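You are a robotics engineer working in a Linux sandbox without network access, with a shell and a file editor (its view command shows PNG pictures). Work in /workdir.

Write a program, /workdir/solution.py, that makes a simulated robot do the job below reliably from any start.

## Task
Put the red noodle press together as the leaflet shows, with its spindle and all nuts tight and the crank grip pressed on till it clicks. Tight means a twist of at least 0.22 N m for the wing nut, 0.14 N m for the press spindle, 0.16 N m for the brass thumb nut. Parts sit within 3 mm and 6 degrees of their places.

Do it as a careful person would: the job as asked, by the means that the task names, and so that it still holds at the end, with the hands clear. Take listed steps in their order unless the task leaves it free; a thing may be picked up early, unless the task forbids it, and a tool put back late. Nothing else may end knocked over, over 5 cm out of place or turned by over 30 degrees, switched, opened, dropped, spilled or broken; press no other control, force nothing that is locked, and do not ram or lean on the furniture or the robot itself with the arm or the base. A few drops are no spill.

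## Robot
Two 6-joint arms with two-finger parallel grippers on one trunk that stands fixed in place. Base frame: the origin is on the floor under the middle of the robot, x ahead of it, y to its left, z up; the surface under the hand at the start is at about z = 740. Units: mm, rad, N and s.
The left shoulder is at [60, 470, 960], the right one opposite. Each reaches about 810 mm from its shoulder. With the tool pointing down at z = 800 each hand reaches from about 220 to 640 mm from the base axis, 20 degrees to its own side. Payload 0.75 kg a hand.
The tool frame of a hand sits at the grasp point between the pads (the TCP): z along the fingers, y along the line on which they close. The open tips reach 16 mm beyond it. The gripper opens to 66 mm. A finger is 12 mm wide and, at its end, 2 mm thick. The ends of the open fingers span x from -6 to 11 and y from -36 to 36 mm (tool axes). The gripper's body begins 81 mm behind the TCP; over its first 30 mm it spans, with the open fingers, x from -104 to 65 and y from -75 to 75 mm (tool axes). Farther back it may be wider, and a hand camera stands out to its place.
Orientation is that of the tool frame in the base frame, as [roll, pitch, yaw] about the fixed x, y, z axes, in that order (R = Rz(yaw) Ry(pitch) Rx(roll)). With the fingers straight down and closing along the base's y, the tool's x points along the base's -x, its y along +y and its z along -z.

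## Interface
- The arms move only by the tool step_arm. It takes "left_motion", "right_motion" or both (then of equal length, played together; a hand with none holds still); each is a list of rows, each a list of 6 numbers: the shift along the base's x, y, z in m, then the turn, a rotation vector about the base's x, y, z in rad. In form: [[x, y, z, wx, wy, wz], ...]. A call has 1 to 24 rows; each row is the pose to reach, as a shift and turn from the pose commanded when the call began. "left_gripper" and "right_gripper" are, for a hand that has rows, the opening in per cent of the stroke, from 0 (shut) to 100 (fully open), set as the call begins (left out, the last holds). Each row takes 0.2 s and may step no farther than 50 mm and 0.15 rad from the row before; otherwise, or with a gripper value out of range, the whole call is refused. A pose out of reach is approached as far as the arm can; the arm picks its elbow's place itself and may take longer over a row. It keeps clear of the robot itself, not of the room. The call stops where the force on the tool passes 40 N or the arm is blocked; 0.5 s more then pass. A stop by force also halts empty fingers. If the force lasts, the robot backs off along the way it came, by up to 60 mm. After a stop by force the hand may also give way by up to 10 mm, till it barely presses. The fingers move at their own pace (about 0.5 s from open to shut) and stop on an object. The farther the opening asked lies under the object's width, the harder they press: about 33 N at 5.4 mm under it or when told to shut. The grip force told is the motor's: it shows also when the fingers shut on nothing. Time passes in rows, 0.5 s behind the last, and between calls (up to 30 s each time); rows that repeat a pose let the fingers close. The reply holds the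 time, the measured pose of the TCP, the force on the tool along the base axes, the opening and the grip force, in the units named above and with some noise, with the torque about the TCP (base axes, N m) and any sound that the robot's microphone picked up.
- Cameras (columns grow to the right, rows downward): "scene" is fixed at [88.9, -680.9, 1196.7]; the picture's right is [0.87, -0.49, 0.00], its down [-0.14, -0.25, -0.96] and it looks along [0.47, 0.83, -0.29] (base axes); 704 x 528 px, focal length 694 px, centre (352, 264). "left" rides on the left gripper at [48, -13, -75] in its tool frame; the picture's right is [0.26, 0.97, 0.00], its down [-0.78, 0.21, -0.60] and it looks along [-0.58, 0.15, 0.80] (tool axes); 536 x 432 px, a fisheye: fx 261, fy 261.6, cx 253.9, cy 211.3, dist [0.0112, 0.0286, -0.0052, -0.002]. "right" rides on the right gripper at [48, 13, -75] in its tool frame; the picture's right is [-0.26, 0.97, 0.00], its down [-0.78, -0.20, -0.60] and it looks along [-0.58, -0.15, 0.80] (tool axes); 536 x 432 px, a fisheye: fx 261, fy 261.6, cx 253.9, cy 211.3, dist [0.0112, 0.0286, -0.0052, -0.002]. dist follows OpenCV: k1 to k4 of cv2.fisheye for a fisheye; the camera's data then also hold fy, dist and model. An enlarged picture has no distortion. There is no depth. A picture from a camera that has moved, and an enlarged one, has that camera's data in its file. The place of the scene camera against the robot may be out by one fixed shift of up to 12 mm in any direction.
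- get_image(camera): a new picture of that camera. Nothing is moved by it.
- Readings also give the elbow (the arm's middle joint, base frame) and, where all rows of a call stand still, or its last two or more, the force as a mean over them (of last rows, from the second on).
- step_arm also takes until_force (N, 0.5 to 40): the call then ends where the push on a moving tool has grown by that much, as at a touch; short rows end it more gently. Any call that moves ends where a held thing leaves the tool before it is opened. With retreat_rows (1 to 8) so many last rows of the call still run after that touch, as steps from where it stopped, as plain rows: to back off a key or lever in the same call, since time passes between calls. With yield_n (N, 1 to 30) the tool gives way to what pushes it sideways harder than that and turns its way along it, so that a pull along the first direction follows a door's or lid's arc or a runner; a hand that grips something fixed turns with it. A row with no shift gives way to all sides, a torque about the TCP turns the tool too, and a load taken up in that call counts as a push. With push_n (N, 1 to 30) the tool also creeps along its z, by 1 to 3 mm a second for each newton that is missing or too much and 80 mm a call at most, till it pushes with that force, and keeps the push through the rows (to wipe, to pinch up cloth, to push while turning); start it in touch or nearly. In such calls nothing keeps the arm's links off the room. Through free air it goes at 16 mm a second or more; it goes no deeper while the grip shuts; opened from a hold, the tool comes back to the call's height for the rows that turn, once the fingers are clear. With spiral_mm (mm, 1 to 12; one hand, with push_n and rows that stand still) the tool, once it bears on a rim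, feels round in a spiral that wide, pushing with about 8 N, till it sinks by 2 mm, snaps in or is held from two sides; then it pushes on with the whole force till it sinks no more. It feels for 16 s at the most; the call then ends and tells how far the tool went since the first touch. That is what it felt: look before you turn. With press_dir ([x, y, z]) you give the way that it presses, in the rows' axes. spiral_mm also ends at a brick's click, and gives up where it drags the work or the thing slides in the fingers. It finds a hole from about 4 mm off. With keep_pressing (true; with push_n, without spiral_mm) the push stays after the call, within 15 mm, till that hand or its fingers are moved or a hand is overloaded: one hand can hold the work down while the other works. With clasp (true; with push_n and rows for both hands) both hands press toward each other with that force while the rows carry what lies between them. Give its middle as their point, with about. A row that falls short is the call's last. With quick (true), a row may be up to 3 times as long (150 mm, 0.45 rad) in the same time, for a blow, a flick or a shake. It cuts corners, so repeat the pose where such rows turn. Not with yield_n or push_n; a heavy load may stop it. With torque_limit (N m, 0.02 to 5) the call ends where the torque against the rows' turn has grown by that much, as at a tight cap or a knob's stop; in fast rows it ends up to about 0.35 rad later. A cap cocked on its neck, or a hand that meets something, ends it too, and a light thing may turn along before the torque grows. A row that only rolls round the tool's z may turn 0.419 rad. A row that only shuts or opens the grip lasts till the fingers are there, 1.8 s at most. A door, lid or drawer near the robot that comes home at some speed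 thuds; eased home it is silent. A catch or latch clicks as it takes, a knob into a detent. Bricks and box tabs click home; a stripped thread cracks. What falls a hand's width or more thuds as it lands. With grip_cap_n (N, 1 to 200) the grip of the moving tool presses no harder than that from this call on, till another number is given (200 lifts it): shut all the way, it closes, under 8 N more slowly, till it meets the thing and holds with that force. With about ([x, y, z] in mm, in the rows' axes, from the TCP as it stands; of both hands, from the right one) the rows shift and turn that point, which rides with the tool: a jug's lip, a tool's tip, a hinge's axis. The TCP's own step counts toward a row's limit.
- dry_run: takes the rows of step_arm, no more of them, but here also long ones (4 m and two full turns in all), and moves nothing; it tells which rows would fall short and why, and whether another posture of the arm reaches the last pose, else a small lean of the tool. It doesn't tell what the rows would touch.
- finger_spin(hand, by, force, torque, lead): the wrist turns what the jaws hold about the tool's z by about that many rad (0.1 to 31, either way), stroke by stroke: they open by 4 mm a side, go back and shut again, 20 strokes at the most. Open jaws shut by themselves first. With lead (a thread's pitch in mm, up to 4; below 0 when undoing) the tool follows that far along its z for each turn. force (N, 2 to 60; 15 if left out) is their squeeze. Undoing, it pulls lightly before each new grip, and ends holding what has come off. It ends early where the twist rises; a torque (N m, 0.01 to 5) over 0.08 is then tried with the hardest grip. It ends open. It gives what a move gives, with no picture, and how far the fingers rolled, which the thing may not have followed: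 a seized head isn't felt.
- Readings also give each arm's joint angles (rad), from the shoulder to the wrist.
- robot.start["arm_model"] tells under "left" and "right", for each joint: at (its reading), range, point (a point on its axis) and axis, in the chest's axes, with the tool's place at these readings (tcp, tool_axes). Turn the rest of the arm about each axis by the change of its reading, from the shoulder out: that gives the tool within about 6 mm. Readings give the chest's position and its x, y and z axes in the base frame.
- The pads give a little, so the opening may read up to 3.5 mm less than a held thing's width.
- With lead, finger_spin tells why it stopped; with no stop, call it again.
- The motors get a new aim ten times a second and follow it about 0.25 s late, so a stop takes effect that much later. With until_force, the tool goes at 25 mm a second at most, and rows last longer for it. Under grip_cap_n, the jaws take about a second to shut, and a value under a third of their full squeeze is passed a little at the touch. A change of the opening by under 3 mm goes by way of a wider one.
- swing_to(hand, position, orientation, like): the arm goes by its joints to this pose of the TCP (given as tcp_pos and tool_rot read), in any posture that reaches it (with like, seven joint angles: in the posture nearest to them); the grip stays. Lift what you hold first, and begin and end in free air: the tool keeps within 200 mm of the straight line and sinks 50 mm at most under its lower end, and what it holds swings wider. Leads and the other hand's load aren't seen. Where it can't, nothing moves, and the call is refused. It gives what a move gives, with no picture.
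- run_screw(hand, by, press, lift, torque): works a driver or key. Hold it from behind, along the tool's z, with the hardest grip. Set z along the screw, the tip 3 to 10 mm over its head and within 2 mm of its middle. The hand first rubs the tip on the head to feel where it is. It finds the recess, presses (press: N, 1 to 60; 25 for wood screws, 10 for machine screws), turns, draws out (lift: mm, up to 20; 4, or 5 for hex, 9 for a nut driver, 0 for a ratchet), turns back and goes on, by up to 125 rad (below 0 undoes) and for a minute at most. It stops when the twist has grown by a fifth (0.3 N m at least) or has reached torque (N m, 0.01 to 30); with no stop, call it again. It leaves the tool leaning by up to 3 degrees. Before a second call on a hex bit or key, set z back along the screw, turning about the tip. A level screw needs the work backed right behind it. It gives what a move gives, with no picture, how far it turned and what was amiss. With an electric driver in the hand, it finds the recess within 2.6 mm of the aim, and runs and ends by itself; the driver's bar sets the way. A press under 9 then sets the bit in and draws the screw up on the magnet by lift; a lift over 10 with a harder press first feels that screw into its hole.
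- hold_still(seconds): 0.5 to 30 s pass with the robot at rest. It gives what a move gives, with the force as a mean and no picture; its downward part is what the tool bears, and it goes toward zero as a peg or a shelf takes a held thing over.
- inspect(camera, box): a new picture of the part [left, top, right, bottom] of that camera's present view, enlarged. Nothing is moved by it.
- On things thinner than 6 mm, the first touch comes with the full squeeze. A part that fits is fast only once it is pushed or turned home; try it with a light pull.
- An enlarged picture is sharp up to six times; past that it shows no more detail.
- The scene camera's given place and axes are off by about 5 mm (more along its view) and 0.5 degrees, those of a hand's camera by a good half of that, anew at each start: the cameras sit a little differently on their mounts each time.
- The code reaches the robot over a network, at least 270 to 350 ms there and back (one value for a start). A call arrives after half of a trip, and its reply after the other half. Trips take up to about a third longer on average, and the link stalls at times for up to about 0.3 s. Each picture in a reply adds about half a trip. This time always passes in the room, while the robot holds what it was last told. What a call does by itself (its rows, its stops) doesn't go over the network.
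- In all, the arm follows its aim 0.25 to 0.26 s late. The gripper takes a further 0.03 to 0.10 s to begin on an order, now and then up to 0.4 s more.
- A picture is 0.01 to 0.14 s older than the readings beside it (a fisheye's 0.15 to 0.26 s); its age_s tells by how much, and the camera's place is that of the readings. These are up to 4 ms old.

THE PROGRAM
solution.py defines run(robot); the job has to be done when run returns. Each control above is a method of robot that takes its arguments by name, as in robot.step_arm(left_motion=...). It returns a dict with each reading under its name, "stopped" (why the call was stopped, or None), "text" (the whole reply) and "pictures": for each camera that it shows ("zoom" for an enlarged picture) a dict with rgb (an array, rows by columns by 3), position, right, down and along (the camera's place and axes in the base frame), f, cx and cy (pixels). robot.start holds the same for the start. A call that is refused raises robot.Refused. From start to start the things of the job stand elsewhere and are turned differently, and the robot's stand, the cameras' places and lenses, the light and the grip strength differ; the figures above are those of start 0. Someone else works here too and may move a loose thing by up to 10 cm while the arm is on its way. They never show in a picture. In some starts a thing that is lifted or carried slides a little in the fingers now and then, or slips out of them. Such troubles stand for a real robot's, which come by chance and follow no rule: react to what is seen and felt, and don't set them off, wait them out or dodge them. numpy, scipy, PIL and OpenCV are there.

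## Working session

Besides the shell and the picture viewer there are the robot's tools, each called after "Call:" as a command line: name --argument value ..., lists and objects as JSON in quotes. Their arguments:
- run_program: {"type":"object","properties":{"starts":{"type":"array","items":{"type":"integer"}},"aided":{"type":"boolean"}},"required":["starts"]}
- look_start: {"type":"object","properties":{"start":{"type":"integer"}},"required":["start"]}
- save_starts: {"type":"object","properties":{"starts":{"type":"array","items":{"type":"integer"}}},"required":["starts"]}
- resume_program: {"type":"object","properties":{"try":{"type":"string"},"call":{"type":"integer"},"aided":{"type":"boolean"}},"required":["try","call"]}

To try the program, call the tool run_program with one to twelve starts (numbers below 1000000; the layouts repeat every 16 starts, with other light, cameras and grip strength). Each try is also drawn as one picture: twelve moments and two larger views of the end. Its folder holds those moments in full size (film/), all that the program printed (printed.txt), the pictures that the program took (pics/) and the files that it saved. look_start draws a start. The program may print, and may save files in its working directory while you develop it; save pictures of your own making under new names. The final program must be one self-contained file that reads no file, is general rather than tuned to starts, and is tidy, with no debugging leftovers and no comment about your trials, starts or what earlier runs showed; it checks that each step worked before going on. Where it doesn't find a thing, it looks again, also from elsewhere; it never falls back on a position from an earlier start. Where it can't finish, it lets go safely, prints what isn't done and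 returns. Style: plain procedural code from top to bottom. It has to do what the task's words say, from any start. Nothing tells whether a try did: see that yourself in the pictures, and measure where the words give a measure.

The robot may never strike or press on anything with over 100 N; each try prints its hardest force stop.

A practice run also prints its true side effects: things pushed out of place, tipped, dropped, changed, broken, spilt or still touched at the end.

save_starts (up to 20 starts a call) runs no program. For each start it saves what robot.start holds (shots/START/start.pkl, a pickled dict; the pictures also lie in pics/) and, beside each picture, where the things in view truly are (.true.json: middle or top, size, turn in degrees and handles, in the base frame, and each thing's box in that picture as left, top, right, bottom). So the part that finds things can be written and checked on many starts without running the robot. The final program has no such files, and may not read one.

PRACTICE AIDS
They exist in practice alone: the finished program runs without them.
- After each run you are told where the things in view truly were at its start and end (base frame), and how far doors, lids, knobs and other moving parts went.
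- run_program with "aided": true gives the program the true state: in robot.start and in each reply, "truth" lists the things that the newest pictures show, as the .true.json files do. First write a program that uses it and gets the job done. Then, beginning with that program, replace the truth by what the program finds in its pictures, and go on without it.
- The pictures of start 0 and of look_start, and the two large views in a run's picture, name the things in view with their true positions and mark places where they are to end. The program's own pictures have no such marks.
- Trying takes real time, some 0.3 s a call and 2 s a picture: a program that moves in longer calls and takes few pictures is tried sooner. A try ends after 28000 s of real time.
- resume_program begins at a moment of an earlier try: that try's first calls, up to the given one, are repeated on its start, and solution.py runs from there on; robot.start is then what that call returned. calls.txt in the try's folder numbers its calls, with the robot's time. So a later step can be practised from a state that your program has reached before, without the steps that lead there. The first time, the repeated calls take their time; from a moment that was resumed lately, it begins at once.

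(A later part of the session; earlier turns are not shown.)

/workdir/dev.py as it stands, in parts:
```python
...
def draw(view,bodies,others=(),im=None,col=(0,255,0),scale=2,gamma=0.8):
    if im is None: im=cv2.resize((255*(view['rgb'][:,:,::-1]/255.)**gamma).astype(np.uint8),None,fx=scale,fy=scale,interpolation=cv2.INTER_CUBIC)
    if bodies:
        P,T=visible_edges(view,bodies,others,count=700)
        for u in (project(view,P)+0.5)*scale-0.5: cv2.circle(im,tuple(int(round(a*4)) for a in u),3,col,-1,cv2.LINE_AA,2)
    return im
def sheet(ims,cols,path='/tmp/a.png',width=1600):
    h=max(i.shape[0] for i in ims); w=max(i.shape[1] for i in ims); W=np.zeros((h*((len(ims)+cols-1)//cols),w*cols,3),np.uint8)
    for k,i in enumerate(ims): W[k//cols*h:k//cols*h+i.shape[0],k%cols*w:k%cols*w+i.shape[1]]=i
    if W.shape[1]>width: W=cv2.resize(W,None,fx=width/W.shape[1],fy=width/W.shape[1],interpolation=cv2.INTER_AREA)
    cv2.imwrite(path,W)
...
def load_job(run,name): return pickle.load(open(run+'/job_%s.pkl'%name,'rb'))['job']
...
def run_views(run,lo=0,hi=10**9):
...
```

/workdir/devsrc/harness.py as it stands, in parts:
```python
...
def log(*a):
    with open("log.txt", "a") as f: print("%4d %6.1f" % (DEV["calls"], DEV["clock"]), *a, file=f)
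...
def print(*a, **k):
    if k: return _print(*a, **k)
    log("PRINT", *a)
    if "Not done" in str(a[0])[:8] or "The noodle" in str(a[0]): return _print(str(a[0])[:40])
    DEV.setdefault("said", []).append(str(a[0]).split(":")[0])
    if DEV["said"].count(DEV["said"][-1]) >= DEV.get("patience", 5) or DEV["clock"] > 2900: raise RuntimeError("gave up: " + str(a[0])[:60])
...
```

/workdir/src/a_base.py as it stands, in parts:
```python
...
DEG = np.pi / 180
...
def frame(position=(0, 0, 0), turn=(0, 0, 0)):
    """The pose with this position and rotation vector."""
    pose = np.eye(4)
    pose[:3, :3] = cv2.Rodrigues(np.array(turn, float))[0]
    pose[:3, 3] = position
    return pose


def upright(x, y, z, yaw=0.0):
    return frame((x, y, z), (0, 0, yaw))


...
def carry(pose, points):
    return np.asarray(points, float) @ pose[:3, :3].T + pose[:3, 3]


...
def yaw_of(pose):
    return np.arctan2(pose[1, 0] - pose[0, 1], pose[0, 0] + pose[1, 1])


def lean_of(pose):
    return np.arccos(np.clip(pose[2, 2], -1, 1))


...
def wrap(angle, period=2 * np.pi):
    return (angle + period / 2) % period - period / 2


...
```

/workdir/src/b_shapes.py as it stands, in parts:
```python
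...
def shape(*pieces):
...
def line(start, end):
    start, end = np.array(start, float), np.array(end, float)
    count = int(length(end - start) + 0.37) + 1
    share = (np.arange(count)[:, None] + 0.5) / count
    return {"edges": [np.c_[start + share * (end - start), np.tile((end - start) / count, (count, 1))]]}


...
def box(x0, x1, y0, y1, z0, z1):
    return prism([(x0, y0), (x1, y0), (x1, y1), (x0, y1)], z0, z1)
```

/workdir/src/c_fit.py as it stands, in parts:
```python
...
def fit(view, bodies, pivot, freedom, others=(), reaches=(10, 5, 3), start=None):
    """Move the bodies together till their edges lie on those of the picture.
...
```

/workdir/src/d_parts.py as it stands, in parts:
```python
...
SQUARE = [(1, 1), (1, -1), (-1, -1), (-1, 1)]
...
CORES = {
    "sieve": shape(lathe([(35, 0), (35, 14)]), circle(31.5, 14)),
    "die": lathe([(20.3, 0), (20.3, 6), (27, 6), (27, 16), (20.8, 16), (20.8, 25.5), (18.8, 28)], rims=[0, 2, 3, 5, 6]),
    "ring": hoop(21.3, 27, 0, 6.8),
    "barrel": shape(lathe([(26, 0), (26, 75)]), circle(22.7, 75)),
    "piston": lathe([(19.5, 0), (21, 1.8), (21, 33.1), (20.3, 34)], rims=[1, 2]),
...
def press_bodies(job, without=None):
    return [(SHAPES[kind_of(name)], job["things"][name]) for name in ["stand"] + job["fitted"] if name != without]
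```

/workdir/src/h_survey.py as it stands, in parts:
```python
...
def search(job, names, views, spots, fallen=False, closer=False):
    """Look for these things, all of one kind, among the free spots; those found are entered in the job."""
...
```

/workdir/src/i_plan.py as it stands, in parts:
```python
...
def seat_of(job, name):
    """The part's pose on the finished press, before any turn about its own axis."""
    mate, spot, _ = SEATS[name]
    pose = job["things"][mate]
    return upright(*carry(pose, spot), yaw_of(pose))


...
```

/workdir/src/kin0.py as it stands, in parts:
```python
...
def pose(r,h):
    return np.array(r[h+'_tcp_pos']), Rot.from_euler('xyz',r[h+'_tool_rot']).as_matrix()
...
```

```bash
cd /workdir; cat src/c_fit.py; ls devsrc; cat devsrc/harness.py devsrc/drop.py devsrc/res.py; cat dry.py
```

```text
# ---------------------------------------------------------------- fitting shapes to pictures

def prepare(picture):
    """Add the camera's pose and the colour gradients to a picture."""
    view = dict(picture)
    view["pose"] = np.eye(4)
    view["pose"][:3, :3] = Rotation.from_matrix(np.c_[view["right"], view["down"], view["along"]]).as_matrix()
    view["pose"][:3, 3] = view["position"]
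    view["tone"] = cv2.GaussianBlur(view["rgb"].astype(np.float32) + 25, (0, 0), 0.9)
    return view


def project(view, points):
    x, y, z = np.moveaxis(carry(inverse(view["pose"]), points), -1, 0)
    if view.get("model") == "fisheye":
        radius = np.hypot(x, y) + 1e-9
        angle = np.arctan2(radius, z)
        scale = angle * np.polyval(np.r_[view["dist"][::-1], 1], np.minimum(angle, 1.5) ** 2) / radius
    else:
        scale = 1 / np.maximum(z, 1e-3)
    return np.stack([view["cx"] - 0.5 + view["f"] * x * scale,
                     view["cy"] - 0.5 + view.get("fy", view["f"]) * y * scale], -1)


def hidden(eye, points, bodies):
    """Which points lie behind any of the bodies (shape, pose), seen from the eye."""
    result = np.zeros(len(points), bool)
    for body, pose in bodies:
        local, source = carry(inverse(pose), points), carry(inverse(pose), eye)
        for planes in body["solids"]:
            near = local @ planes[:, :3].T + planes[:, 3] + 0.15
            far = source @ planes[:, :3].T + planes[:, 3] + 0.15
            crossing = near / np.where(near == far, 1e-9, near - far)
            enter = np.where(near > 0, np.where(far < 0, crossing, 2), 0).max(1)
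            leave = np.where((near <= 0) & (far > 0), crossing, 1).min(1)
            result |= enter < leave
    return result


def outline(body, eye):
    """Edge points and tangents of a shape for an eye given in its own frame."""
    edges = list(body["edges"])
    for x, y, r0, z0, r1, z1 in body["flanks"]:
        towards = complex(eye[0] - x, eye[1] - y)
        cos = (r0 + (r1 - r0) / (z1 - z0) * (eye[2] - z0)) / (abs(towards) + 1e-9)
        if abs(cos) < 1:
            for side in (1, -1):
                out = np.exp(1j * (np.angle(towards) + side * np.arccos(cos)))
                edges += line((x + r0 * out.real, y + r0 * out.imag, z0),
                              (x + r1 * out.real, y + r1 * out.imag, z1))["edges"]
    for radius, z, flares in body["bulges"]:
        ring = circle(radius, z)["edges"][0]
        sight = eye - ring[:, :3]
        below, above = (ring[:, :2] * sight[:, :2]).sum(1) / radius > np.outer(flares, sight[:, 2])
        edges.append(ring[below != above])
    edges = np.concatenate(edges)
    return edges[:, :3], edges[:, 3:]


def visible_edges(view, bodies, others=(), count=500):
    """About count evenly spread points on the visible edges of the bodies, with their tangents."""
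    eye = view["pose"][:3, 3]
    found = []
    for body, pose in bodies:
        points, tangents = outline(body, carry(inverse(pose), eye))
        found.append(np.c_[carry(pose, points), tangents @ pose[:3, :3].T])
    points, tangents = np.hsplit(np.concatenate(found), 2)
    pixels = project(view, points)
    inside = np.all((pixels > 4) & (pixels < np.array(view["tone"].shape[1::-1]) - 5), axis=1)
    travel = np.cumsum(length(project(view, points + tangents) - pixels) * inside)
    spacing = max(travel[-1] / (2 * count), 2.0)
    chosen = np.flatnonzero(np.diff(travel // spacing, prepend=0) > 0)
    chosen = chosen[~hidden(eye, points[chosen], list(bodies) + list(others))]
    return points[chosen], tangents[chosen]


def image_normals(view, points, tangents):
    pixels = project(view, points)
    along = project(view, points + 0.1 * tangents) - pixels
    along /= length(along)[:, None] + 1e-12
    return pixels, along[:, ::-1] * (1, -1)


def edge_peaks(view, pixels, normals, reach):
    """Offsets and strengths of the colour steps along each normal."""
    steps = np.arange(-reach - 2, reach + 3)
    profile = 0
    for aside in (-2, 0, 2):
        spots = pixels[:, None] + steps[:, None] * normals[:, None] + aside * (normals[:, None, ::-1] * (1, -1))
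        profile = profile + cv2.remap(view["tone"], spots.astype(np.float32), None, cv2.INTER_LINEAR,
                                      borderMode=cv2.BORDER_REPLICATE)
    change = (profile[:, 2:] - profile[:, :-2]) / 2
    slope = length(change)
    before, here, after = slope[:, :-2], slope[:, 1:-1], slope[:, 2:]
    contrast = length(change[:, 1:-1] / profile[:, 2:-2])
    peak = (here >= before) & (here > after) & (contrast > 0.012)
    offsets = steps[2:-2] + 0.5 * (before - after) / np.where(peak, before - 2 * here + after, 1)
    return offsets, peak * contrast / (contrast + 0.04)


def fit(view, bodies, pivot, freedom, others=(), reaches=(10, 5, 3), start=None):
    """Move the bodies together till their edges lie on those of the picture.

    Each row of freedom is one standard deviation of a possible (shift, turn) about the pivot.
    Returns the motion, the share of edge points that found an edge, and the covariance of
    the shift and turn.
    """
    amounts = np.zeros(len(freedom)) if start is None else np.array(start, float)
    share, information = 0.0, np.eye(len(freedom))

    def motion_of(values):
        return about(pivot, *np.split(values @ freedom, 2))

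    for reach in reaches:
        motion = motion_of(amounts)
        points, tangents = visible_edges(view, [(body, motion @ pose) for body, pose in bodies], others)
        if len(points) < 12:
            return motion, 0.0, freedom.T @ freedom
        pixels, normals = image_normals(view, points, tangents)
        offsets, strength = edge_peaks(view, pixels, normals, reach)
        points = carry(inverse(motion), points)
        slopes = np.stack([((project(view, carry(motion_of(amounts + 1e-3 * unit), points)) - pixels) * normals).sum(1)
                           for unit in np.eye(len(freedom))], 1) * 1e3
        rows, change = np.arange(len(points)), np.zeros(len(freedom))
        for width in np.geomspace(0.6 * reach, max(0.25 * reach, 0.9), 6):
            gaps = offsets - (slopes @ change)[:, None]
            liking = strength * np.exp(-0.5 * (gaps / width) ** 2)
            best = liking.argmax(1)
            weights = liking[rows, best] / (3 * width) ** 2
            information = slopes.T @ (slopes * weights[:, None]) + np.eye(len(freedom))
            change = np.linalg.solve(information, slopes.T @ (weights * offsets[rows, best]) - amounts)
        amounts += change
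        share = (strength * np.exp(-0.5 * ((offsets - (slopes @ change)[:, None]) / 1.2) ** 2)).max(1).mean()
    return motion_of(amounts), share, freedom.T @ np.linalg.inv(information) @ freedom


def edge_field(view, shrink):
    """How strongly each pixel of the shrunk picture is an edge, for 12 directions of the normal."""
    key = ("field", shrink)
    if key not in view:
        tone = cv2.resize(np.log(view["tone"]), None, fx=1 / shrink, fy=1 / shrink, interpolation=cv2.INTER_AREA)
        gx, gy = (cv2.Sobel(tone, cv2.CV_32F, *order, scale=1 / 8) for order in ((1, 0), (0, 1)))
        xx, yy, xy = (gx * gx).sum(2), (gy * gy).sum(2), (gx * gy).sum(2)
        power = np.sqrt(xx + yy)
        power = power / (power + 0.04) / (xx + yy + 1e-9)
        angles = np.arange(12, dtype=np.float32) * np.float32(np.pi / 6)
        view[key] = np.stack([power * ((xx - yy) * np.cos(a) + 2 * xy * np.sin(a)) for a in angles])
    return view[key]


def edge_scores(view, pixels, normals, shrink):
    """Mean agreement of the picture's edges with sets of pixels (..., point, 2) and their normals."""
    field = edge_field(view, shrink)
    bins = np.rint(np.arctan2(normals[..., 1], normals[..., 0]) * 12 / np.pi).astype(int) % 12
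    column, row = np.moveaxis(((pixels + 0.5) / shrink).astype(int), -1, 0)
    inside = (column >= 0) & (column < field.shape[2]) & (row >= 0) & (row < field.shape[1])
    return (field[bins, row * inside, column * inside] * inside).mean(-1)


def locate(view, bodies, pivot, freedom, others=(), tries=3):
    """Like fit, but first searches the whole range that the freedom allows."""
    points, tangents = visible_edges(view, bodies, others, count=160)
    if len(points) < 12:
        return np.eye(4), 0.0, freedom.T @ freedom
    pixels, normals = image_normals(view, points, tangents)
    flow = np.stack([project(view, carry(about(pivot, *np.split(1e-3 * row, 2)), points)) - pixels
                     for row in freedom]) * 1e3
    modes, spread, _ = np.linalg.svd((flow * normals).sum(2) / np.sqrt(len(points)), full_matrices=False)
    for shrink in (2, 3, 4, 6, 8, 12):
        halves = np.floor(2.5 * spread / (0.8 * shrink)).astype(int)
        if np.prod(2 * halves + 1.0) < 25000:
            break
    grid = np.stack(np.meshgrid(*[np.arange(-n, n + 1) * 0.8 * shrink / (s + 1e-9)
                                  for n, s in zip(halves, spread)]), -1).reshape(-1, len(spread))
    grid = grid[length(grid) < 3.2]
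    moved = pixels + np.tensordot(grid @ modes.T, flow, 1)
    scores = edge_scores(view, moved, normals, shrink) - 0.004 * length(grid) ** 2
    results = []
    for _ in range(tries):
        best = scores.argmax()
        if np.isinf(scores[best]):
            break
        results.append(fit(view, bodies, pivot, freedom, others, (2 * shrink + 2, shrink + 2, 3), modes @ grid[best]))
        scores[length((grid - grid[best]) * spread) < 2 * shrink] = -np.inf
    return max(results, key=lambda result: result[1])


drop.py
full.py
harness.py
m1.py
m2.py
m3.py
m4.py
m5.py
m6.py
m7.py
res.py


# ================================================================ DEV HARNESS
import pickle, time, traceback, os
np.set_printoptions(suppress=True, linewidth=220, precision=2)
DEV = {"calls": 0, "views": [], "clock": 0, "shots": 0, "truth": None, "readings": [], "overlay": True}
def log(*a):
    with open("log.txt", "a") as f: print("%4d %6.1f" % (DEV["calls"], DEV["clock"]), *a, file=f)
class Tap:
    def __init__(self, robot): self.robot, self.start, self.Refused = robot, robot.start, robot.Refused
    def __getattr__(self, name):
        def call(**k):
            DEV["calls"] += 1
            r = getattr(self.robot, name)(**k)
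            DEV["clock"] = r.get("clock", DEV["clock"])
            if r.get("truth"): DEV["truth"] = r["truth"]
            if name not in ("inspect", "get_image", "dry_run"):
                DEV["readings"].append((DEV["calls"], name, k, {a: b for a, b in r.items() if a not in ("pictures", "truth")}))
                if r.get("stopped"): log("STOPPED", r["stopped"])
                for key in r:
                    if "sound" in key or "hear" in key: log("SOUND", key, r[key])
            return r
        return call
def overlay(view, bodies, others=(), label="", before=None):
    im = np.ascontiguousarray((255 * (view["rgb"][:, :, ::-1] / 255.) ** 0.8).astype(np.uint8))
    s = 1.5
    im = cv2.resize(im, None, fx=s, fy=s, interpolation=cv2.INTER_CUBIC)
    for bs, col, n in ((before, (0, 0, 255), 150), (bodies, (0, 255, 0), 350)):
        if bs:
            P, T = visible_edges(view, bs, others, count=n)
            for u in (project(view, P) + 0.5) * s - 0.5: cv2.circle(im, tuple(int(round(a * 4)) for a in u), 3, col, -1, cv2.LINE_AA, 2)
    cv2.putText(im, "%d %s" % (view.get("call", 0), label), (5, 22), 0, 0.7, (255, 255, 0), 2)
    os.makedirs("fits", exist_ok=True)
    DEV["shots"] += 1
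    cv2.imwrite("fits/%04d_%03d.jpg" % (view.get("call", 0), DEV["shots"] % 1000), im, [1, 85])
_prepare = prepare
def prepare(picture):
    view = _prepare(picture); view["call"] = DEV["calls"]; DEV["views"].append(view)
    for old in DEV["views"][:-1]:
        pass
    return view
def slim(view): return {k: v for k, v in view.items() if k not in ("rgb", "tone") and not isinstance(k, tuple)}
_locate = locate
def locate(view, bodies, pivot, freedom, others=(), *a, **k):
    result = _locate(view, bodies, pivot, freedom, others, *a, **k)
    if DEV["overlay"]:
        m = result[0]
        overlay(view, [(b, m @ p) for b, p in bodies], others, "%.2f %s %s" % (result[1], (carry(m, pivot) - pivot).round(1), (rotation_vector(m) * 1000).round()), bodies)
    return result
def dump(job, name):
    DEV["views"][:] = [slim(v) for v in DEV["views"]]
    state = {k: v for k, v in job.items() if k not in ("robot", "views")}
    pickle.dump({"job": state, "calls": DEV["calls"]}, open("job_%s.pkl" % name, "wb"))
    pickle.dump({"views": DEV["views"], "readings": DEV["readings"]}, open("trace.pkl", "wb"))
    log("== saved", name, "at call", DEV["calls"])
def restore(robot, path):
    saved = pickle.load(open(path, "rb"))
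    job = saved["job"]; job["robot"] = robot; DEV["calls"] = saved["calls"]
    job.setdefault("chance", np.random.default_rng(0)); job.setdefault("cleared", []); job.setdefault("misses", [])
    for arm in job["arms"].values(): arm.setdefault("sightings", [])
    return job
def guarded(main):
    def run(robot):
        DEV["truth"] = robot.start.get("truth")
        try: main(Tap(robot))
        except Exception:
            log(traceback.format_exc()); _print(traceback.format_exc()[-100:])
        pickle.dump({"views": [slim(v) for v in DEV["views"]], "readings": DEV["readings"]}, open("trace.pkl", "wb"))
    return run

def spy(name, show):
    inner = globals()[name]
    def outer(*a, **k):
        result = inner(*a, **k)
        try: log(" ", name, show(result, *a, **k))
        except Exception as e: log("spy error", name, repr(e))
        return result
    globals()[name] = outer
def r1(x): return np.round(np.asarray(x, float), 1).tolist()
def pose6(p): return "%s %s" % (r1(p[:3, 3]), r1(rotation_vector(p) / DEG))
spy("settle", lambda r, job, arm, pose, within, *a: "miss %.2f/%.1f F%s" % (r, within, r1(arm["force"])))
spy("lower", lambda r, job, arm, goal, a, b: "%.1f>%.1f behind %.1f side %s F%s" % (a, b, r, r1((tool_now(arm) @ arm["load"][1] - goal @ arm["load"][1])[:2, 3]), r1(arm["force"])))
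spy("feel_round", lambda r, job, arm, goal, a, b: "r%.1f behind %.1f side %s F%s" % (b, r, r1((tool_now(arm) @ arm["load"][1] - goal @ arm["load"][1])[:2, 3]), r1(arm["force"])))
spy("set_grip", lambda r, job, arm, o: "%s -> %s" % (o, arm["opening"]))
spy("sight_seated", lambda r, job, arm, name: "%s %s %s lean %.1f yaw %.1f %s" % (name, r, r1((job["things"][name] - seat_of(job, name))[:3, 3]), lean_of(job["things"][name]) / DEG, yaw_of(inverse(seat_of(job, name)) @ job["things"][name]) / DEG, truth_now(job, kind_of(name))))
_take = take
def take(job, r):
    log("TAKE %s cost %.1f %s z%s at %s to %s %s" % (r["name"], r["cost"], r["arm"]["hand"], r1((job["things"][r["name"]] @ r["grip"])[:3, 2]), pose6(job["things"][r["name"]]), pose6(r["pose"]), r["final"]))
    return _take(job, r)
spy("follow", lambda r, job, arm, name, shift: "%s shift %s now %s cost %.1f" % (name, r1(shift), pose6(job["things"][name]), taking_cost(job, name)))
spy("find_again", lambda r, job, name: "%s %s" % (name, pose6(job["things"][name]) if name in job["things"] else None))
_locate2 = locate
def locate(view, bodies, pivot, *a, **k):
    import sys
    r = _locate2(view, bodies, pivot, *a, **k)
    log("    fit in", sys._getframe(1).f_code.co_name, "%.2f" % r[1], r1(carry(r[0], pivot) - pivot), r1(rotation_vector(r[0]) / DEG), "sd", r1(np.sqrt(np.diag(r[2]))[:3]))
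    return r
def show_truth(word):
    for t in DEV["truth"] or []:
        if word in t["name"]: log("    TRUTH", t["name"], t["centre"], t["yaw"], t["tilt"], t["foot_top_z"])
def truth_now(job, word):
    if DEV["truth"] is None: return ""
    job["robot"].get_image(camera="scene")
    return [(t["foot_top_z"][0], t["yaw"], t["tilt"]) for t in DEV["truth"] if word in t["name"] and t["centre"][2] > 850]
spy("turn", lambda r, job, arm, kind, start, axis, angle, *a: "%.0f F%s Mz%.2f w%.1f dz%.1f %s" % (angle / DEG, r1(arm["force"]), arm["moment"][2], arm["opening"], (tool_now(arm) - r)[2, 3], truth_now(job, kind) if DEV.get("turns") and angle > 0.2 else ""))
spy("sight_on_thread", lambda r, job, arm, name, pose: "%s yaw %.0f" % (r1((r - seat_of(job, name))[:3, 3]), yaw_of(r) / DEG))
spy("stroke_ranges", lambda r, *a: {k: r1(np.array(v) / DEG) for k, v in r.items()})
_add_part = add_part
def add_part(job, name):
    _add_part(job, name)
    job["fitted"].append(name); dump(job, name.replace(" ", "")); job["fitted"].pop()
def go_on(robot, job):
    g = globals(); g["start_job"] = lambda robot: job; g["survey"] = lambda job: None
    _run(robot)
_run = run
_print = print
def print(*a, **k):
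    if k: return _print(*a, **k)
    log("PRINT", *a)
    if "Not done" in str(a[0])[:8] or "The noodle" in str(a[0]): return _print(str(a[0])[:40])
    DEV.setdefault("said", []).append(str(a[0]).split(":")[0])
    if DEV["said"].count(DEV["said"][-1]) >= DEV.get("patience", 5) or DEV["clock"] > 2900: raise RuntimeError("gave up: " + str(a[0])[:60])
_examine = examine
def examine(views, kind, pose, screens):
    r = _examine(views, kind, pose, screens)
    if r[0] > 0.38 and DEV.get("examine") == kind: log("    examine %s %.2f %s %s" % (kind, r[0], pose6(r[1]), "" if standing(r[1]) else "LYING"))
    return r
_find_again = find_again
def find_again(job, name):
    DEV["examine"] = kind_of(name)
    try: return _find_again(job, name)
    finally: DEV["examine"] = None
def tip_over(job, name):
    move = aside_move(job, name)
    if not handy(job, name) or not np.isfinite(move["cost"]):
        log("SKIP", name); return False
    take(job, move)
    arm = carrier(job); goal = move["pose"] @ inverse(arm["load"][1])
    travel(job, arm, shifted(goal, 45 * UP))
    tool = tool_now(arm); best = None
    for axis, angle in [(1, 62), (1, -62), (1, 50), (1, -50), (0, 50), (0, -50), (1, 40), (1, -40)]:
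        ax = tool[:3, 1] if axis else np.cross(tool[:3, 1], UP)
        p = about(tool[:3, 3], turn=ax * angle * DEG) @ tool
        path = straight(arm, tool, p, 10.0)
        if in_range(path).all() and clearance(job, arm, path, 66, bodies_of(job), arm["load"]).min() > 5:
            best = path; break
    if best is None:
        log("NO TILT", name); put_down(job, arm, move["pose"]); return False
    go(job, arm, best)
    log("DROP", name, axis, angle)
    drive(job, arm, [], 66, wait=6)
    return True
def true_state(job, kind):
    job["robot"].get_image(camera="scene"); a = [t for t in DEV["truth"] or [] if kind in t["name"]]
    for h in HANDS:
        job["robot"].get_image(camera=h); a += [t for t in DEV["truth"] or [] if kind in t["name"]]
    log("TRUE", kind, sorted(set(str((t["centre"], t["yaw"], t["tilt"])) for t in a)))
def main(robot):
    job = start_job(robot); survey(job); dump(job, "survey")
    for name in ("barrel", "piston", "crank grip", "wing nut 1", "thumb nut"):
        kind = kind_of(name)
        try:
            if not tip_over(job, name): continue
            true_state(job, kind)
            dump(job, "dropped" + name.replace(" ", ""))
            for attempt in range(3):
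                try:
                    job["move"] = {"name": name} if not carrier(job) else job["move"]
                    recover(job, False)
                    dump(job, "found%d" % attempt + name.replace(" ", ""))
                    if name not in job["things"]: raise Setback("not found")
                    if not standing(job["things"][name]):
                        move = aside_move(job, name)
                        if not np.isfinite(move["cost"]): log("NO MOVE", name); break
                        take(job, move); put_down(job, carrier(job), move["pose"])
                        true_state(job, kind); log("THOUGHT", pose6(job["things"][name]))
                    break
                except Setback as e:
                    log("SETBACK", name, e)
            if carrier(job): clear_hands(job)
        except Setback as e:
            log("SETBACK outer", name, e); clear_hands(job)
    clear_hands(job)
    log("END")
run = guarded(main)
def main(robot):
    if robot.start["clock"] > 600:
        go_on(robot, restore(robot, "/workdir/runs/022_start43/job_spindle.pkl"))
    else:
        job = restore(robot, "/workdir/runs/022_start43/job_survey.pkl")
        try:
            for k in range(2):
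                if not handy(job, "thumb nut") and make_room(job, "thumb nut"):
                    put_down(job, carrier(job), job["move"]["pose"])
        except Setback as e: log("SETBACK", e)
        dump(job, "raked")
run = guarded(main)
exec(open('/workdir/dev.py').read())
NOTE=[]
def drive(job, arm, path, opening=None, wait=0, since=None, push=0.0, **o):
    path, job["last arm"] = np.reshape(path, (-1, 6)), arm
    if len(path):
        if not in_range(path).all(): NOTE.append('RANGE(%s)'%sys._getframe(2).f_code.co_name)
        if path[:,2].min()<0.62: NOTE.append('ELB')
        arm["read"] = path[-1] - arm["offsets"]
    if opening is not None: arm["opening"] = opening or DRY["width"]
    return {"stopped": None}
DRY={"width":0}
def photograph(*a,**k): return {}
def sight_part(job, arm, name): return True
def holding(*a): return True
def sight_load(*a): pass
def aim_load(job, arm, seat): return seat @ inverse(arm["load"][1])
def lower(job, arm, goal, start, end): drive(job, arm, joints_for(arm, shifted(goal, max(end,0) * UP))); return 0
def press_on(job, arm, goal): job["heard"]="snap"
def sight_seated(job, arm, name):
    p=seat_of(job,name); job["things"][name]=upright(*p[:3,3],yaw_of(job["things"][name]) if name!="spindle" else rng.uniform(0,6)); return True
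def screw_down(job, arm, name):
    kind=kind_of(name); R=stroke_ranges(job,name); NOTE.append('/'.join('%s%.0f'%(h[0],r[2]/DEG) for h,r in R.items()))
    for h,r in R.items():
        DRY["width"]=GRIPS[kind][1]; change_hands(job,arm,job["arms"][h],kind,turning_grip(kind,job["things"][name][:3,3],r[1],r[0])); arm=job["arms"][h]
    draw_back(job, arm)
_take=take
def take(job, move):
    name=move["name"]; DRY["width"]=move["pinch"][1]; p=job["things"][name]@move["grip"]; z=p[:3,2]
    NOTE.append('[%.1f]'%table_costs(job,move['arm'],name,job['things'][name],move['pinch'],ANY_TILTS).min()+(name[:2]+'@')*(name!=DRY['name'])+'%s%.0f/%.0f%s:%.1f'%(move['arm']['hand'][0],np.arctan2(z[1],z[0])/DEG,np.arccos(-z[2])/DEG,'f'*int(p[2,0]>0.05),move['cost'])); _take(job, move)
def follow(job, arm, name, shift):
    job["things"][name] = shifted(job["things"][name], shift); side=np.sign(arm["shoulder"][1]); spot=job["things"][name][:3,3]
    pose=viewpoint(job, arm, spot * (1, 1, 0) + TABLE * UP, 240, 0.95, -0.5*side)
    NOTE.append('%s(%.0f,%.0f)%s'%(name[:2],spot[0],spot[1],'NOVIEW'*(pose is None)))
    if pose is not None: travel(job,arm,pose)
def dry_job(s,seed=0):
    global rng
    rng=np.random.default_rng(seed*100+s); job=true_job(s); job.update(fitted=[],cleared=[],misses=[],heard="",chance=np.random.default_rng(0))
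    if seed:
        shift=np.r_[rng.normal(0,4,2),0]
        for k in job["things"]: job["things"][k]=shifted(job["things"][k],shift+(k not in("spindle","block"))*np.r_[rng.normal(0,1,2),0])
    for arm in job["arms"].values():
        arm["offsets"]=rng.normal(0,1,6)*(.02,.02,.02,.05,.03,.03)*(seed>0); arm["read"]=joints_for(arm,rest_pose(arm))-arm["offsets"]; arm["opening"]=66; job["last arm"]=arm
    return job
if __name__=="__main__" and len(sys.argv)>1:
  for arg in sys.argv[1:]:
    s,seed=(list(map(int,arg.split('.')))+[0])[:2]; job=dry_job(s,seed); t=time.time(); txt=''
    for name in PARTS:
        NOTE.clear(); DRY["name"]=name; t1=time.time()
        try: add_part(job,name)
        except Setback as e:
            NOTE.append('FAIL '+str(e)[:18]); job['things'][name]=seat_of(job,name)
            for arm in job["arms"].values(): arm["load"]=None; arm["read"]=joints_for(arm,rest_pose(arm))-arm["offsets"]
        job['fitted'].append(name); line=' |'+name[:2]+name[-1]+' '+' '.join(dict.fromkeys(NOTE))
        import os
        if os.environ.get('ALL') or 'FAIL' in line or 'RANGE' in line or '@' in line or '(' in line or time.time()-t1>20: txt+=line+('(%.0fs)'%(time.time()-t1))*(time.time()-t1>20)
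    print(arg,'%.0fs'%(time.time()-t),txt,flush=True)
```

```bash
cd /workdir; grep -n "sight_on_thread \[" runs/027_start81/log.txt | tail -32 | awk '{print $1,$4,$5,$6,$7,$8}' | tail -8 | tr '\n' ';'; echo; tail -32 runs/027_start81/log.txt | cut -c1-170 | grep -v "fit in"
```

```text
505: sight_on_thread [0.2, -0.4, 4.1] yaw;508: sight_on_thread [0.4, -0.3, 3.4] yaw;511: sight_on_thread [0.3, -0.4, 2.0] yaw;514: sight_on_thread [0.6, -0.4, 0.6] yaw;517: sight_on_thread [0.9, -0.2, -0.5] yaw;520: sight_on_thread [0.3, -0.4, -0.5] yaw;523: sight_on_thread [0.4, -0.4, -0.5] yaw;527: sight_on_thread [-1.0, -2.1, -0.2] yaw;
    add_part(job, name)
    ~~~~~~~~^^^^^^^^^^^
  File "solution.py", line 2251, in add_part
    _add_part(job, name)
    ~~~~~~~~~^^^^^^^^^^^
  File "solution.py", line 2046, in add_part
    goal = slide_in(job, arm, seat) if name == "sieve" else fit_part(job, arm, seat)
                                                            ~~~~~~~~^^^^^^^^^^^^^^^^
  File "solution.py", line 1661, in fit_part
    if insert(job, arm, goal, depth):
       ~~~~~~^^^^^^^^^^^^^^^^^^^^^^^
  File "solution.py", line 1564, in insert
    behind = feel_round(job, arm, goal, stop, radius)
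  File "solution.py", line 2215, in outer
    result = inner(*a, **k)
  File "solution.py", line 1548, in feel_round
    go(job, arm, path, since=path[0])
    ~~^^^^^^^^^^^^^^^^^^^^^^^^^^^^^^^
  File "solution.py", line 665, in go
    reply = drive(job, arm, path, opening, **options)
  File "solution.py", line 649, in drive
    reply = take_readings(job, job["robot"].step_arm(**{arm["hand"] + "_motion": motion}, **options))
                               ~~~~~~~~~~~~~~~~~~~~~^^^^^^^^^^^^^^^^^^^^^^^^^^^^^^^^^^^^^^^^^^^^^^^^
  File "solution.py", line 2155, in call
    r = getattr(self.robot, name)(**k)
           ~~~~~~~~~~~~^^
Refused: row 1 steps farther than a row can; nothing moved
```

```bash
cd /workdir; cat > /tmp/tilt.py <<'E'
exec(open('/workdir/dev.py').read())
import re
for s in (84,87,89,91,93,94,95,92):
    run='/workdir/runs/027_start%d'%s
    try: t=pickle.load(open(run+'/trace.pkl','rb'))
    except Exception as e: print(s,e); continue
    R=t['readings']; out=[]
    takes=[(int(l.split()[0]),l.split()[3]) for l in open(run+'/log.txt') if ' TAKE ' in l][:5]
    for c,name in takes:
        rs=[r for r in R if r[0]>c]
        try: k=next(i for i,r in enumerate(rs) if r[2].get('left_gripper')==0 or r[2].get('right_gripper')==0)
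        except StopIteration: continue
        h='left' if 'left_motion' in rs[k][2] else 'right'
        for r in rs[k+2:k+4]:
            if h+'_motion' in r[2]:
                m=np.array(r[2][h+'_motion']); tilt=[lean_of(frame(turn=x[3:]))/DEG for x in m]
                out.append('%s n%d t1s=%.0f max%.0f dz1s=%.0f'%(name[:4],len(m),tilt[min(4,len(m)-1)],max(tilt),m[min(4,len(m)-1),2]*1000)); break
    print(s,' | '.join(out))
E
python3 - < /tmp/tilt.py
```

```text
84 siev n17 t1s=2 max5 dz1s=-6 | siev n11 t1s=1 max2 dz1s=-4 | siev n5 t1s=5 max5 dz1s=-2 | die n24 t1s=1 max8 dz1s=102 | ring n18 t1s=2 max3 dz1s=84
87 siev n17 t1s=1 max4 dz1s=-13 | siev n13 t1s=1 max3 dz1s=22 | die n16 t1s=0 max1 dz1s=91 | ring n17 t1s=2 max2 dz1s=77 | barr n24 t1s=1 max34 dz1s=100
89 siev n21 t1s=4 max6 dz1s=-6 | die n24 t1s=6 max7 dz1s=29 | barr n24 t1s=1 max2 dz1s=103 | spin n24 t1s=12 max53 dz1s=60 | ring n24 t1s=0 max27 dz1s=108
91 siev n24 t1s=2 max3 dz1s=39 | die n24 t1s=16 max44 dz1s=-0
93 siev n15 t1s=2 max2 dz1s=23 | die n24 t1s=18 max51 dz1s=-2 | ring n13 t1s=2 max2 dz1s=58 | barr n18 t1s=1 max1 dz1s=76 | pist n24 t1s=0 max22 dz1s=90
94 siev n24 t1s=1 max38 dz1s=112 | die n24 t1s=15 max40 dz1s=0 | ring n17 t1s=1 max4 dz1s=32 | barr n23 t1s=1 max3 dz1s=80 | pist n24 t1s=1 max1 dz1s=119
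95 siev n3 t1s=1 max1 dz1s=-4 | die n24 t1s=7 max9 dz1s=20 | ring n24 t1s=0 max47 dz1s=53 | ring n24 t1s=0 max47 dz1s=53 | barr n24 t1s=1 max20 dz1s=82
92 
```

```bash
cd /workdir; cat > /tmp/a.py <<'E'
exec(open('/workdir/dev.py').read())
run='/workdir/runs/027_start81'
t=pickle.load(open(run+'/trace.pkl','rb')); R=t['readings']
for r in R[-4:]:
    h='left' if 'left_motion' in r[2] else 'right'
    print(r[0],h,len(r[2][h+'_motion']),r[3][h+'_joint angles'],r[3]['stopped'])
E
python3 - < /tmp/a.py; grep -v "fit in" runs/027_start81/log.txt | grep -B12 Traceback | cut -c1-150; grep "sight_on_thread \[" runs/027_start81/log.txt | awk '$1>560{print $1,$6,$8}' | tr '\n' ';'
```

```text
844 right 5 [0.899, 0.405, 0.0, 1.26, -0.63, 0.623, 0.813] None
845 right 5 [0.902, 0.405, 0.0, 1.293, -0.675, 0.588, 0.859] None
846 right 22 [0.899, 0.403, 0.0, 1.293, -0.663, 0.585, 0.853] None
847 right 22 [0.944, 0.45, 0.0, 1.215, -0.785, 0.735, 1.037] None
 832 1820.9   settle miss 0.44/0.6 F[-0.6, -1.2, -3.6]
 833 1822.8   lower 38.5>26.5 behind 2.6 side [-0.4, 0.9] F[2.5, 1.4, 2.3]
 834 1824.6   lower 26.5>12.5 behind 9.5 side [1.4, 1.9] F[-0.9, 0.1, 7.7]
 835 1829.8   feel_round r1.2 behind 9.6 side [1.0, 1.0] F[-4.3, -4.6, 0.6]
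 836 1835.0   feel_round r1.2 behind 9.6 side [1.1, 0.7] F[-7.4, -8.0, 1.5]
 837 1840.5   feel_round r1.2 behind 9.3 side [0.7, 1.3] F[-4.7, -4.7, 1.2]
 838 1845.7   feel_round r2.5 behind 9.3 side [0.3, 0.9] F[-3.8, -5.0, 1.6]
 843 1851.8   settle miss 0.69/0.6 F[7.5, 8.6, 0.9]
 844 1853.7   lower 38.5>26.5 behind 2.0 side [-0.0, -0.5] F[1.4, 1.0, 2.9]
 845 1855.5   lower 26.5>12.5 behind 8.3 side [-0.2, 0.4] F[0.1, 2.5, 7.9]
 846 1860.7   feel_round r1.2 behind 8.7 side [-0.1, 0.4] F[-4.1, -2.9, 3.1]
 847 1865.9   feel_round r1.2 behind 8.4 side [-0.5, 0.2] F[-8.3, -10.1, -1.4]
 848 1865.9 Traceback (most recent call last):
585 10.2] 44;589 9.4] 41;592 8.2] 37;595 7.2] 27;598 6.3] 22;604 5.1] 17;608 4.1] 98;611 3.4] -179;614 2.0] -100;617 0.6] -98;620 -0.5] -20;623 -0.5] 38;626 -0.5] 38;629 -0.2] 81;
```

```bash
cd /workdir; cat > /tmp/a.py <<'E'
exec(open('/workdir/dev.py').read())
import re
SQ=box(-4.75, 4.75, -4.75, 4.75, 99, 120)
SQV=shape({"solids":SQ["solids"]},*[line((4.75*a,4.75*b,100),(4.75*a,4.75*b,119)) for a,b in SQUARE],*[line((4.75*a,4.75*b,z),(4.75*b,-4.75*a,z)) for a,b in SQUARE for z in (99,120)])
ims=[]
for s in (81,84,87,89,93,94):
    run='/workdir/runs/027_start%d'%s; job=load_job(run,'spindle'); job['fitted']=[n for n in job['fitted'] if n!='spindle']
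    lo=pickle.load(open(run+'/job_wingnut2.pkl','rb'))['calls']; hi=pickle.load(open(run+'/job_spindle.pkl','rb'))['calls']
    L=[(int(l.split()[0]),eval(re.search(r'\[.*\]',l).group()),float(l.split()[-1])) for l in open(run+'/log.txt') if 'sight_on_thread [' in l]
    L=[l for l in L if lo<l[0]<=hi][-5:]; V=run_views(run,L[0][0],hi); out=''
    for c,off,yaw in L:
        v=V[c]; pose=upright(*(seat_of(job,'spindle')[:3,3]+off),yaw*DEG); screens=v['fingers']+press_bodies(job)
        m,sh,_=fit(v,[(CORES['spindle'],pose)],carry(pose,(0,0,100)),np.diag([1,1,1,0,0,0])[:3],screens+[(SQ,pose)],(8,4,3)); pose=m@pose
        res=[]
        for a in np.arange(0,90,15):
            p=upright(*pose[:3,3],a*DEG); m,sh,_=fit(v,[(SQV,p)],carry(p,(0,0,110)),np.diag([.3,.3,.3,0,0,.12])[[0,1,2,5]],screens+[(CORES['spindle'],p)],(7,4,3))
            res.append((round(sh,2),round(yaw_of(m@p)/DEG)%90))
        b=max(res); sec=max([r for r in res if abs(wrap(r[1]-b[1],90))>10]); out+=' | %d: %d> %d %.2f/%.2f'%(c,yaw%90,b[1],b[0],sec[0])
        if s==81 and c>=626 or s==93 and c==L[-1][0]: ims.append(draw(v,[(SQV,upright(*pose[:3,3],b[1]*DEG))],screens,scale=1))
    print(s,out)
sheet(ims,3,width=1400)
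E
python3 - < /tmp/a.py
```

```text
81  | 617: 82> 85 0.62/0.36 | 620: 70> 75 0.49/0.42 | 623: 38> 38 0.67/0.44 | 626: 38> 38 0.67/0.41 | 629: 81> 36 0.70/0.58
84  | 956: 76> 76 0.64/0.36 | 960: 10> 15 0.65/0.44 | 963: 53> 53 0.67/0.56 | 966: 53> 54 0.65/0.55 | 969: 50> 51 0.67/0.49
87  | 709: 19> 16 0.76/0.66 | 712: 88> 87 0.67/0.47 | 715: 22> 18 0.71/0.64 | 718: 29> 18 0.73/0.66 | 721: 28> 24 0.63/0.55
89  | 440: 9> 13 0.61/0.46 | 443: 58> 46 0.66/0.63 | 446: 6> 6 0.65/0.44 | 449: 6> 6 0.66/0.46 | 452: 5> 2 0.72/0.46
93  | 593: 31> 31 0.60/0.51 | 596: 31> 31 0.60/0.55 | 599: 31> 31 0.59/0.50 | 602: 31> 31 0.60/0.57 | 605: 31> 26 0.59/0.40
94  | 570: 69> 69 0.61/0.52 | 573: 60> 60 0.71/0.41 | 576: 48> 48 0.74/0.58 | 579: 44> 44 0.74/0.56 | 582: 37> 43 0.61/0.38
```

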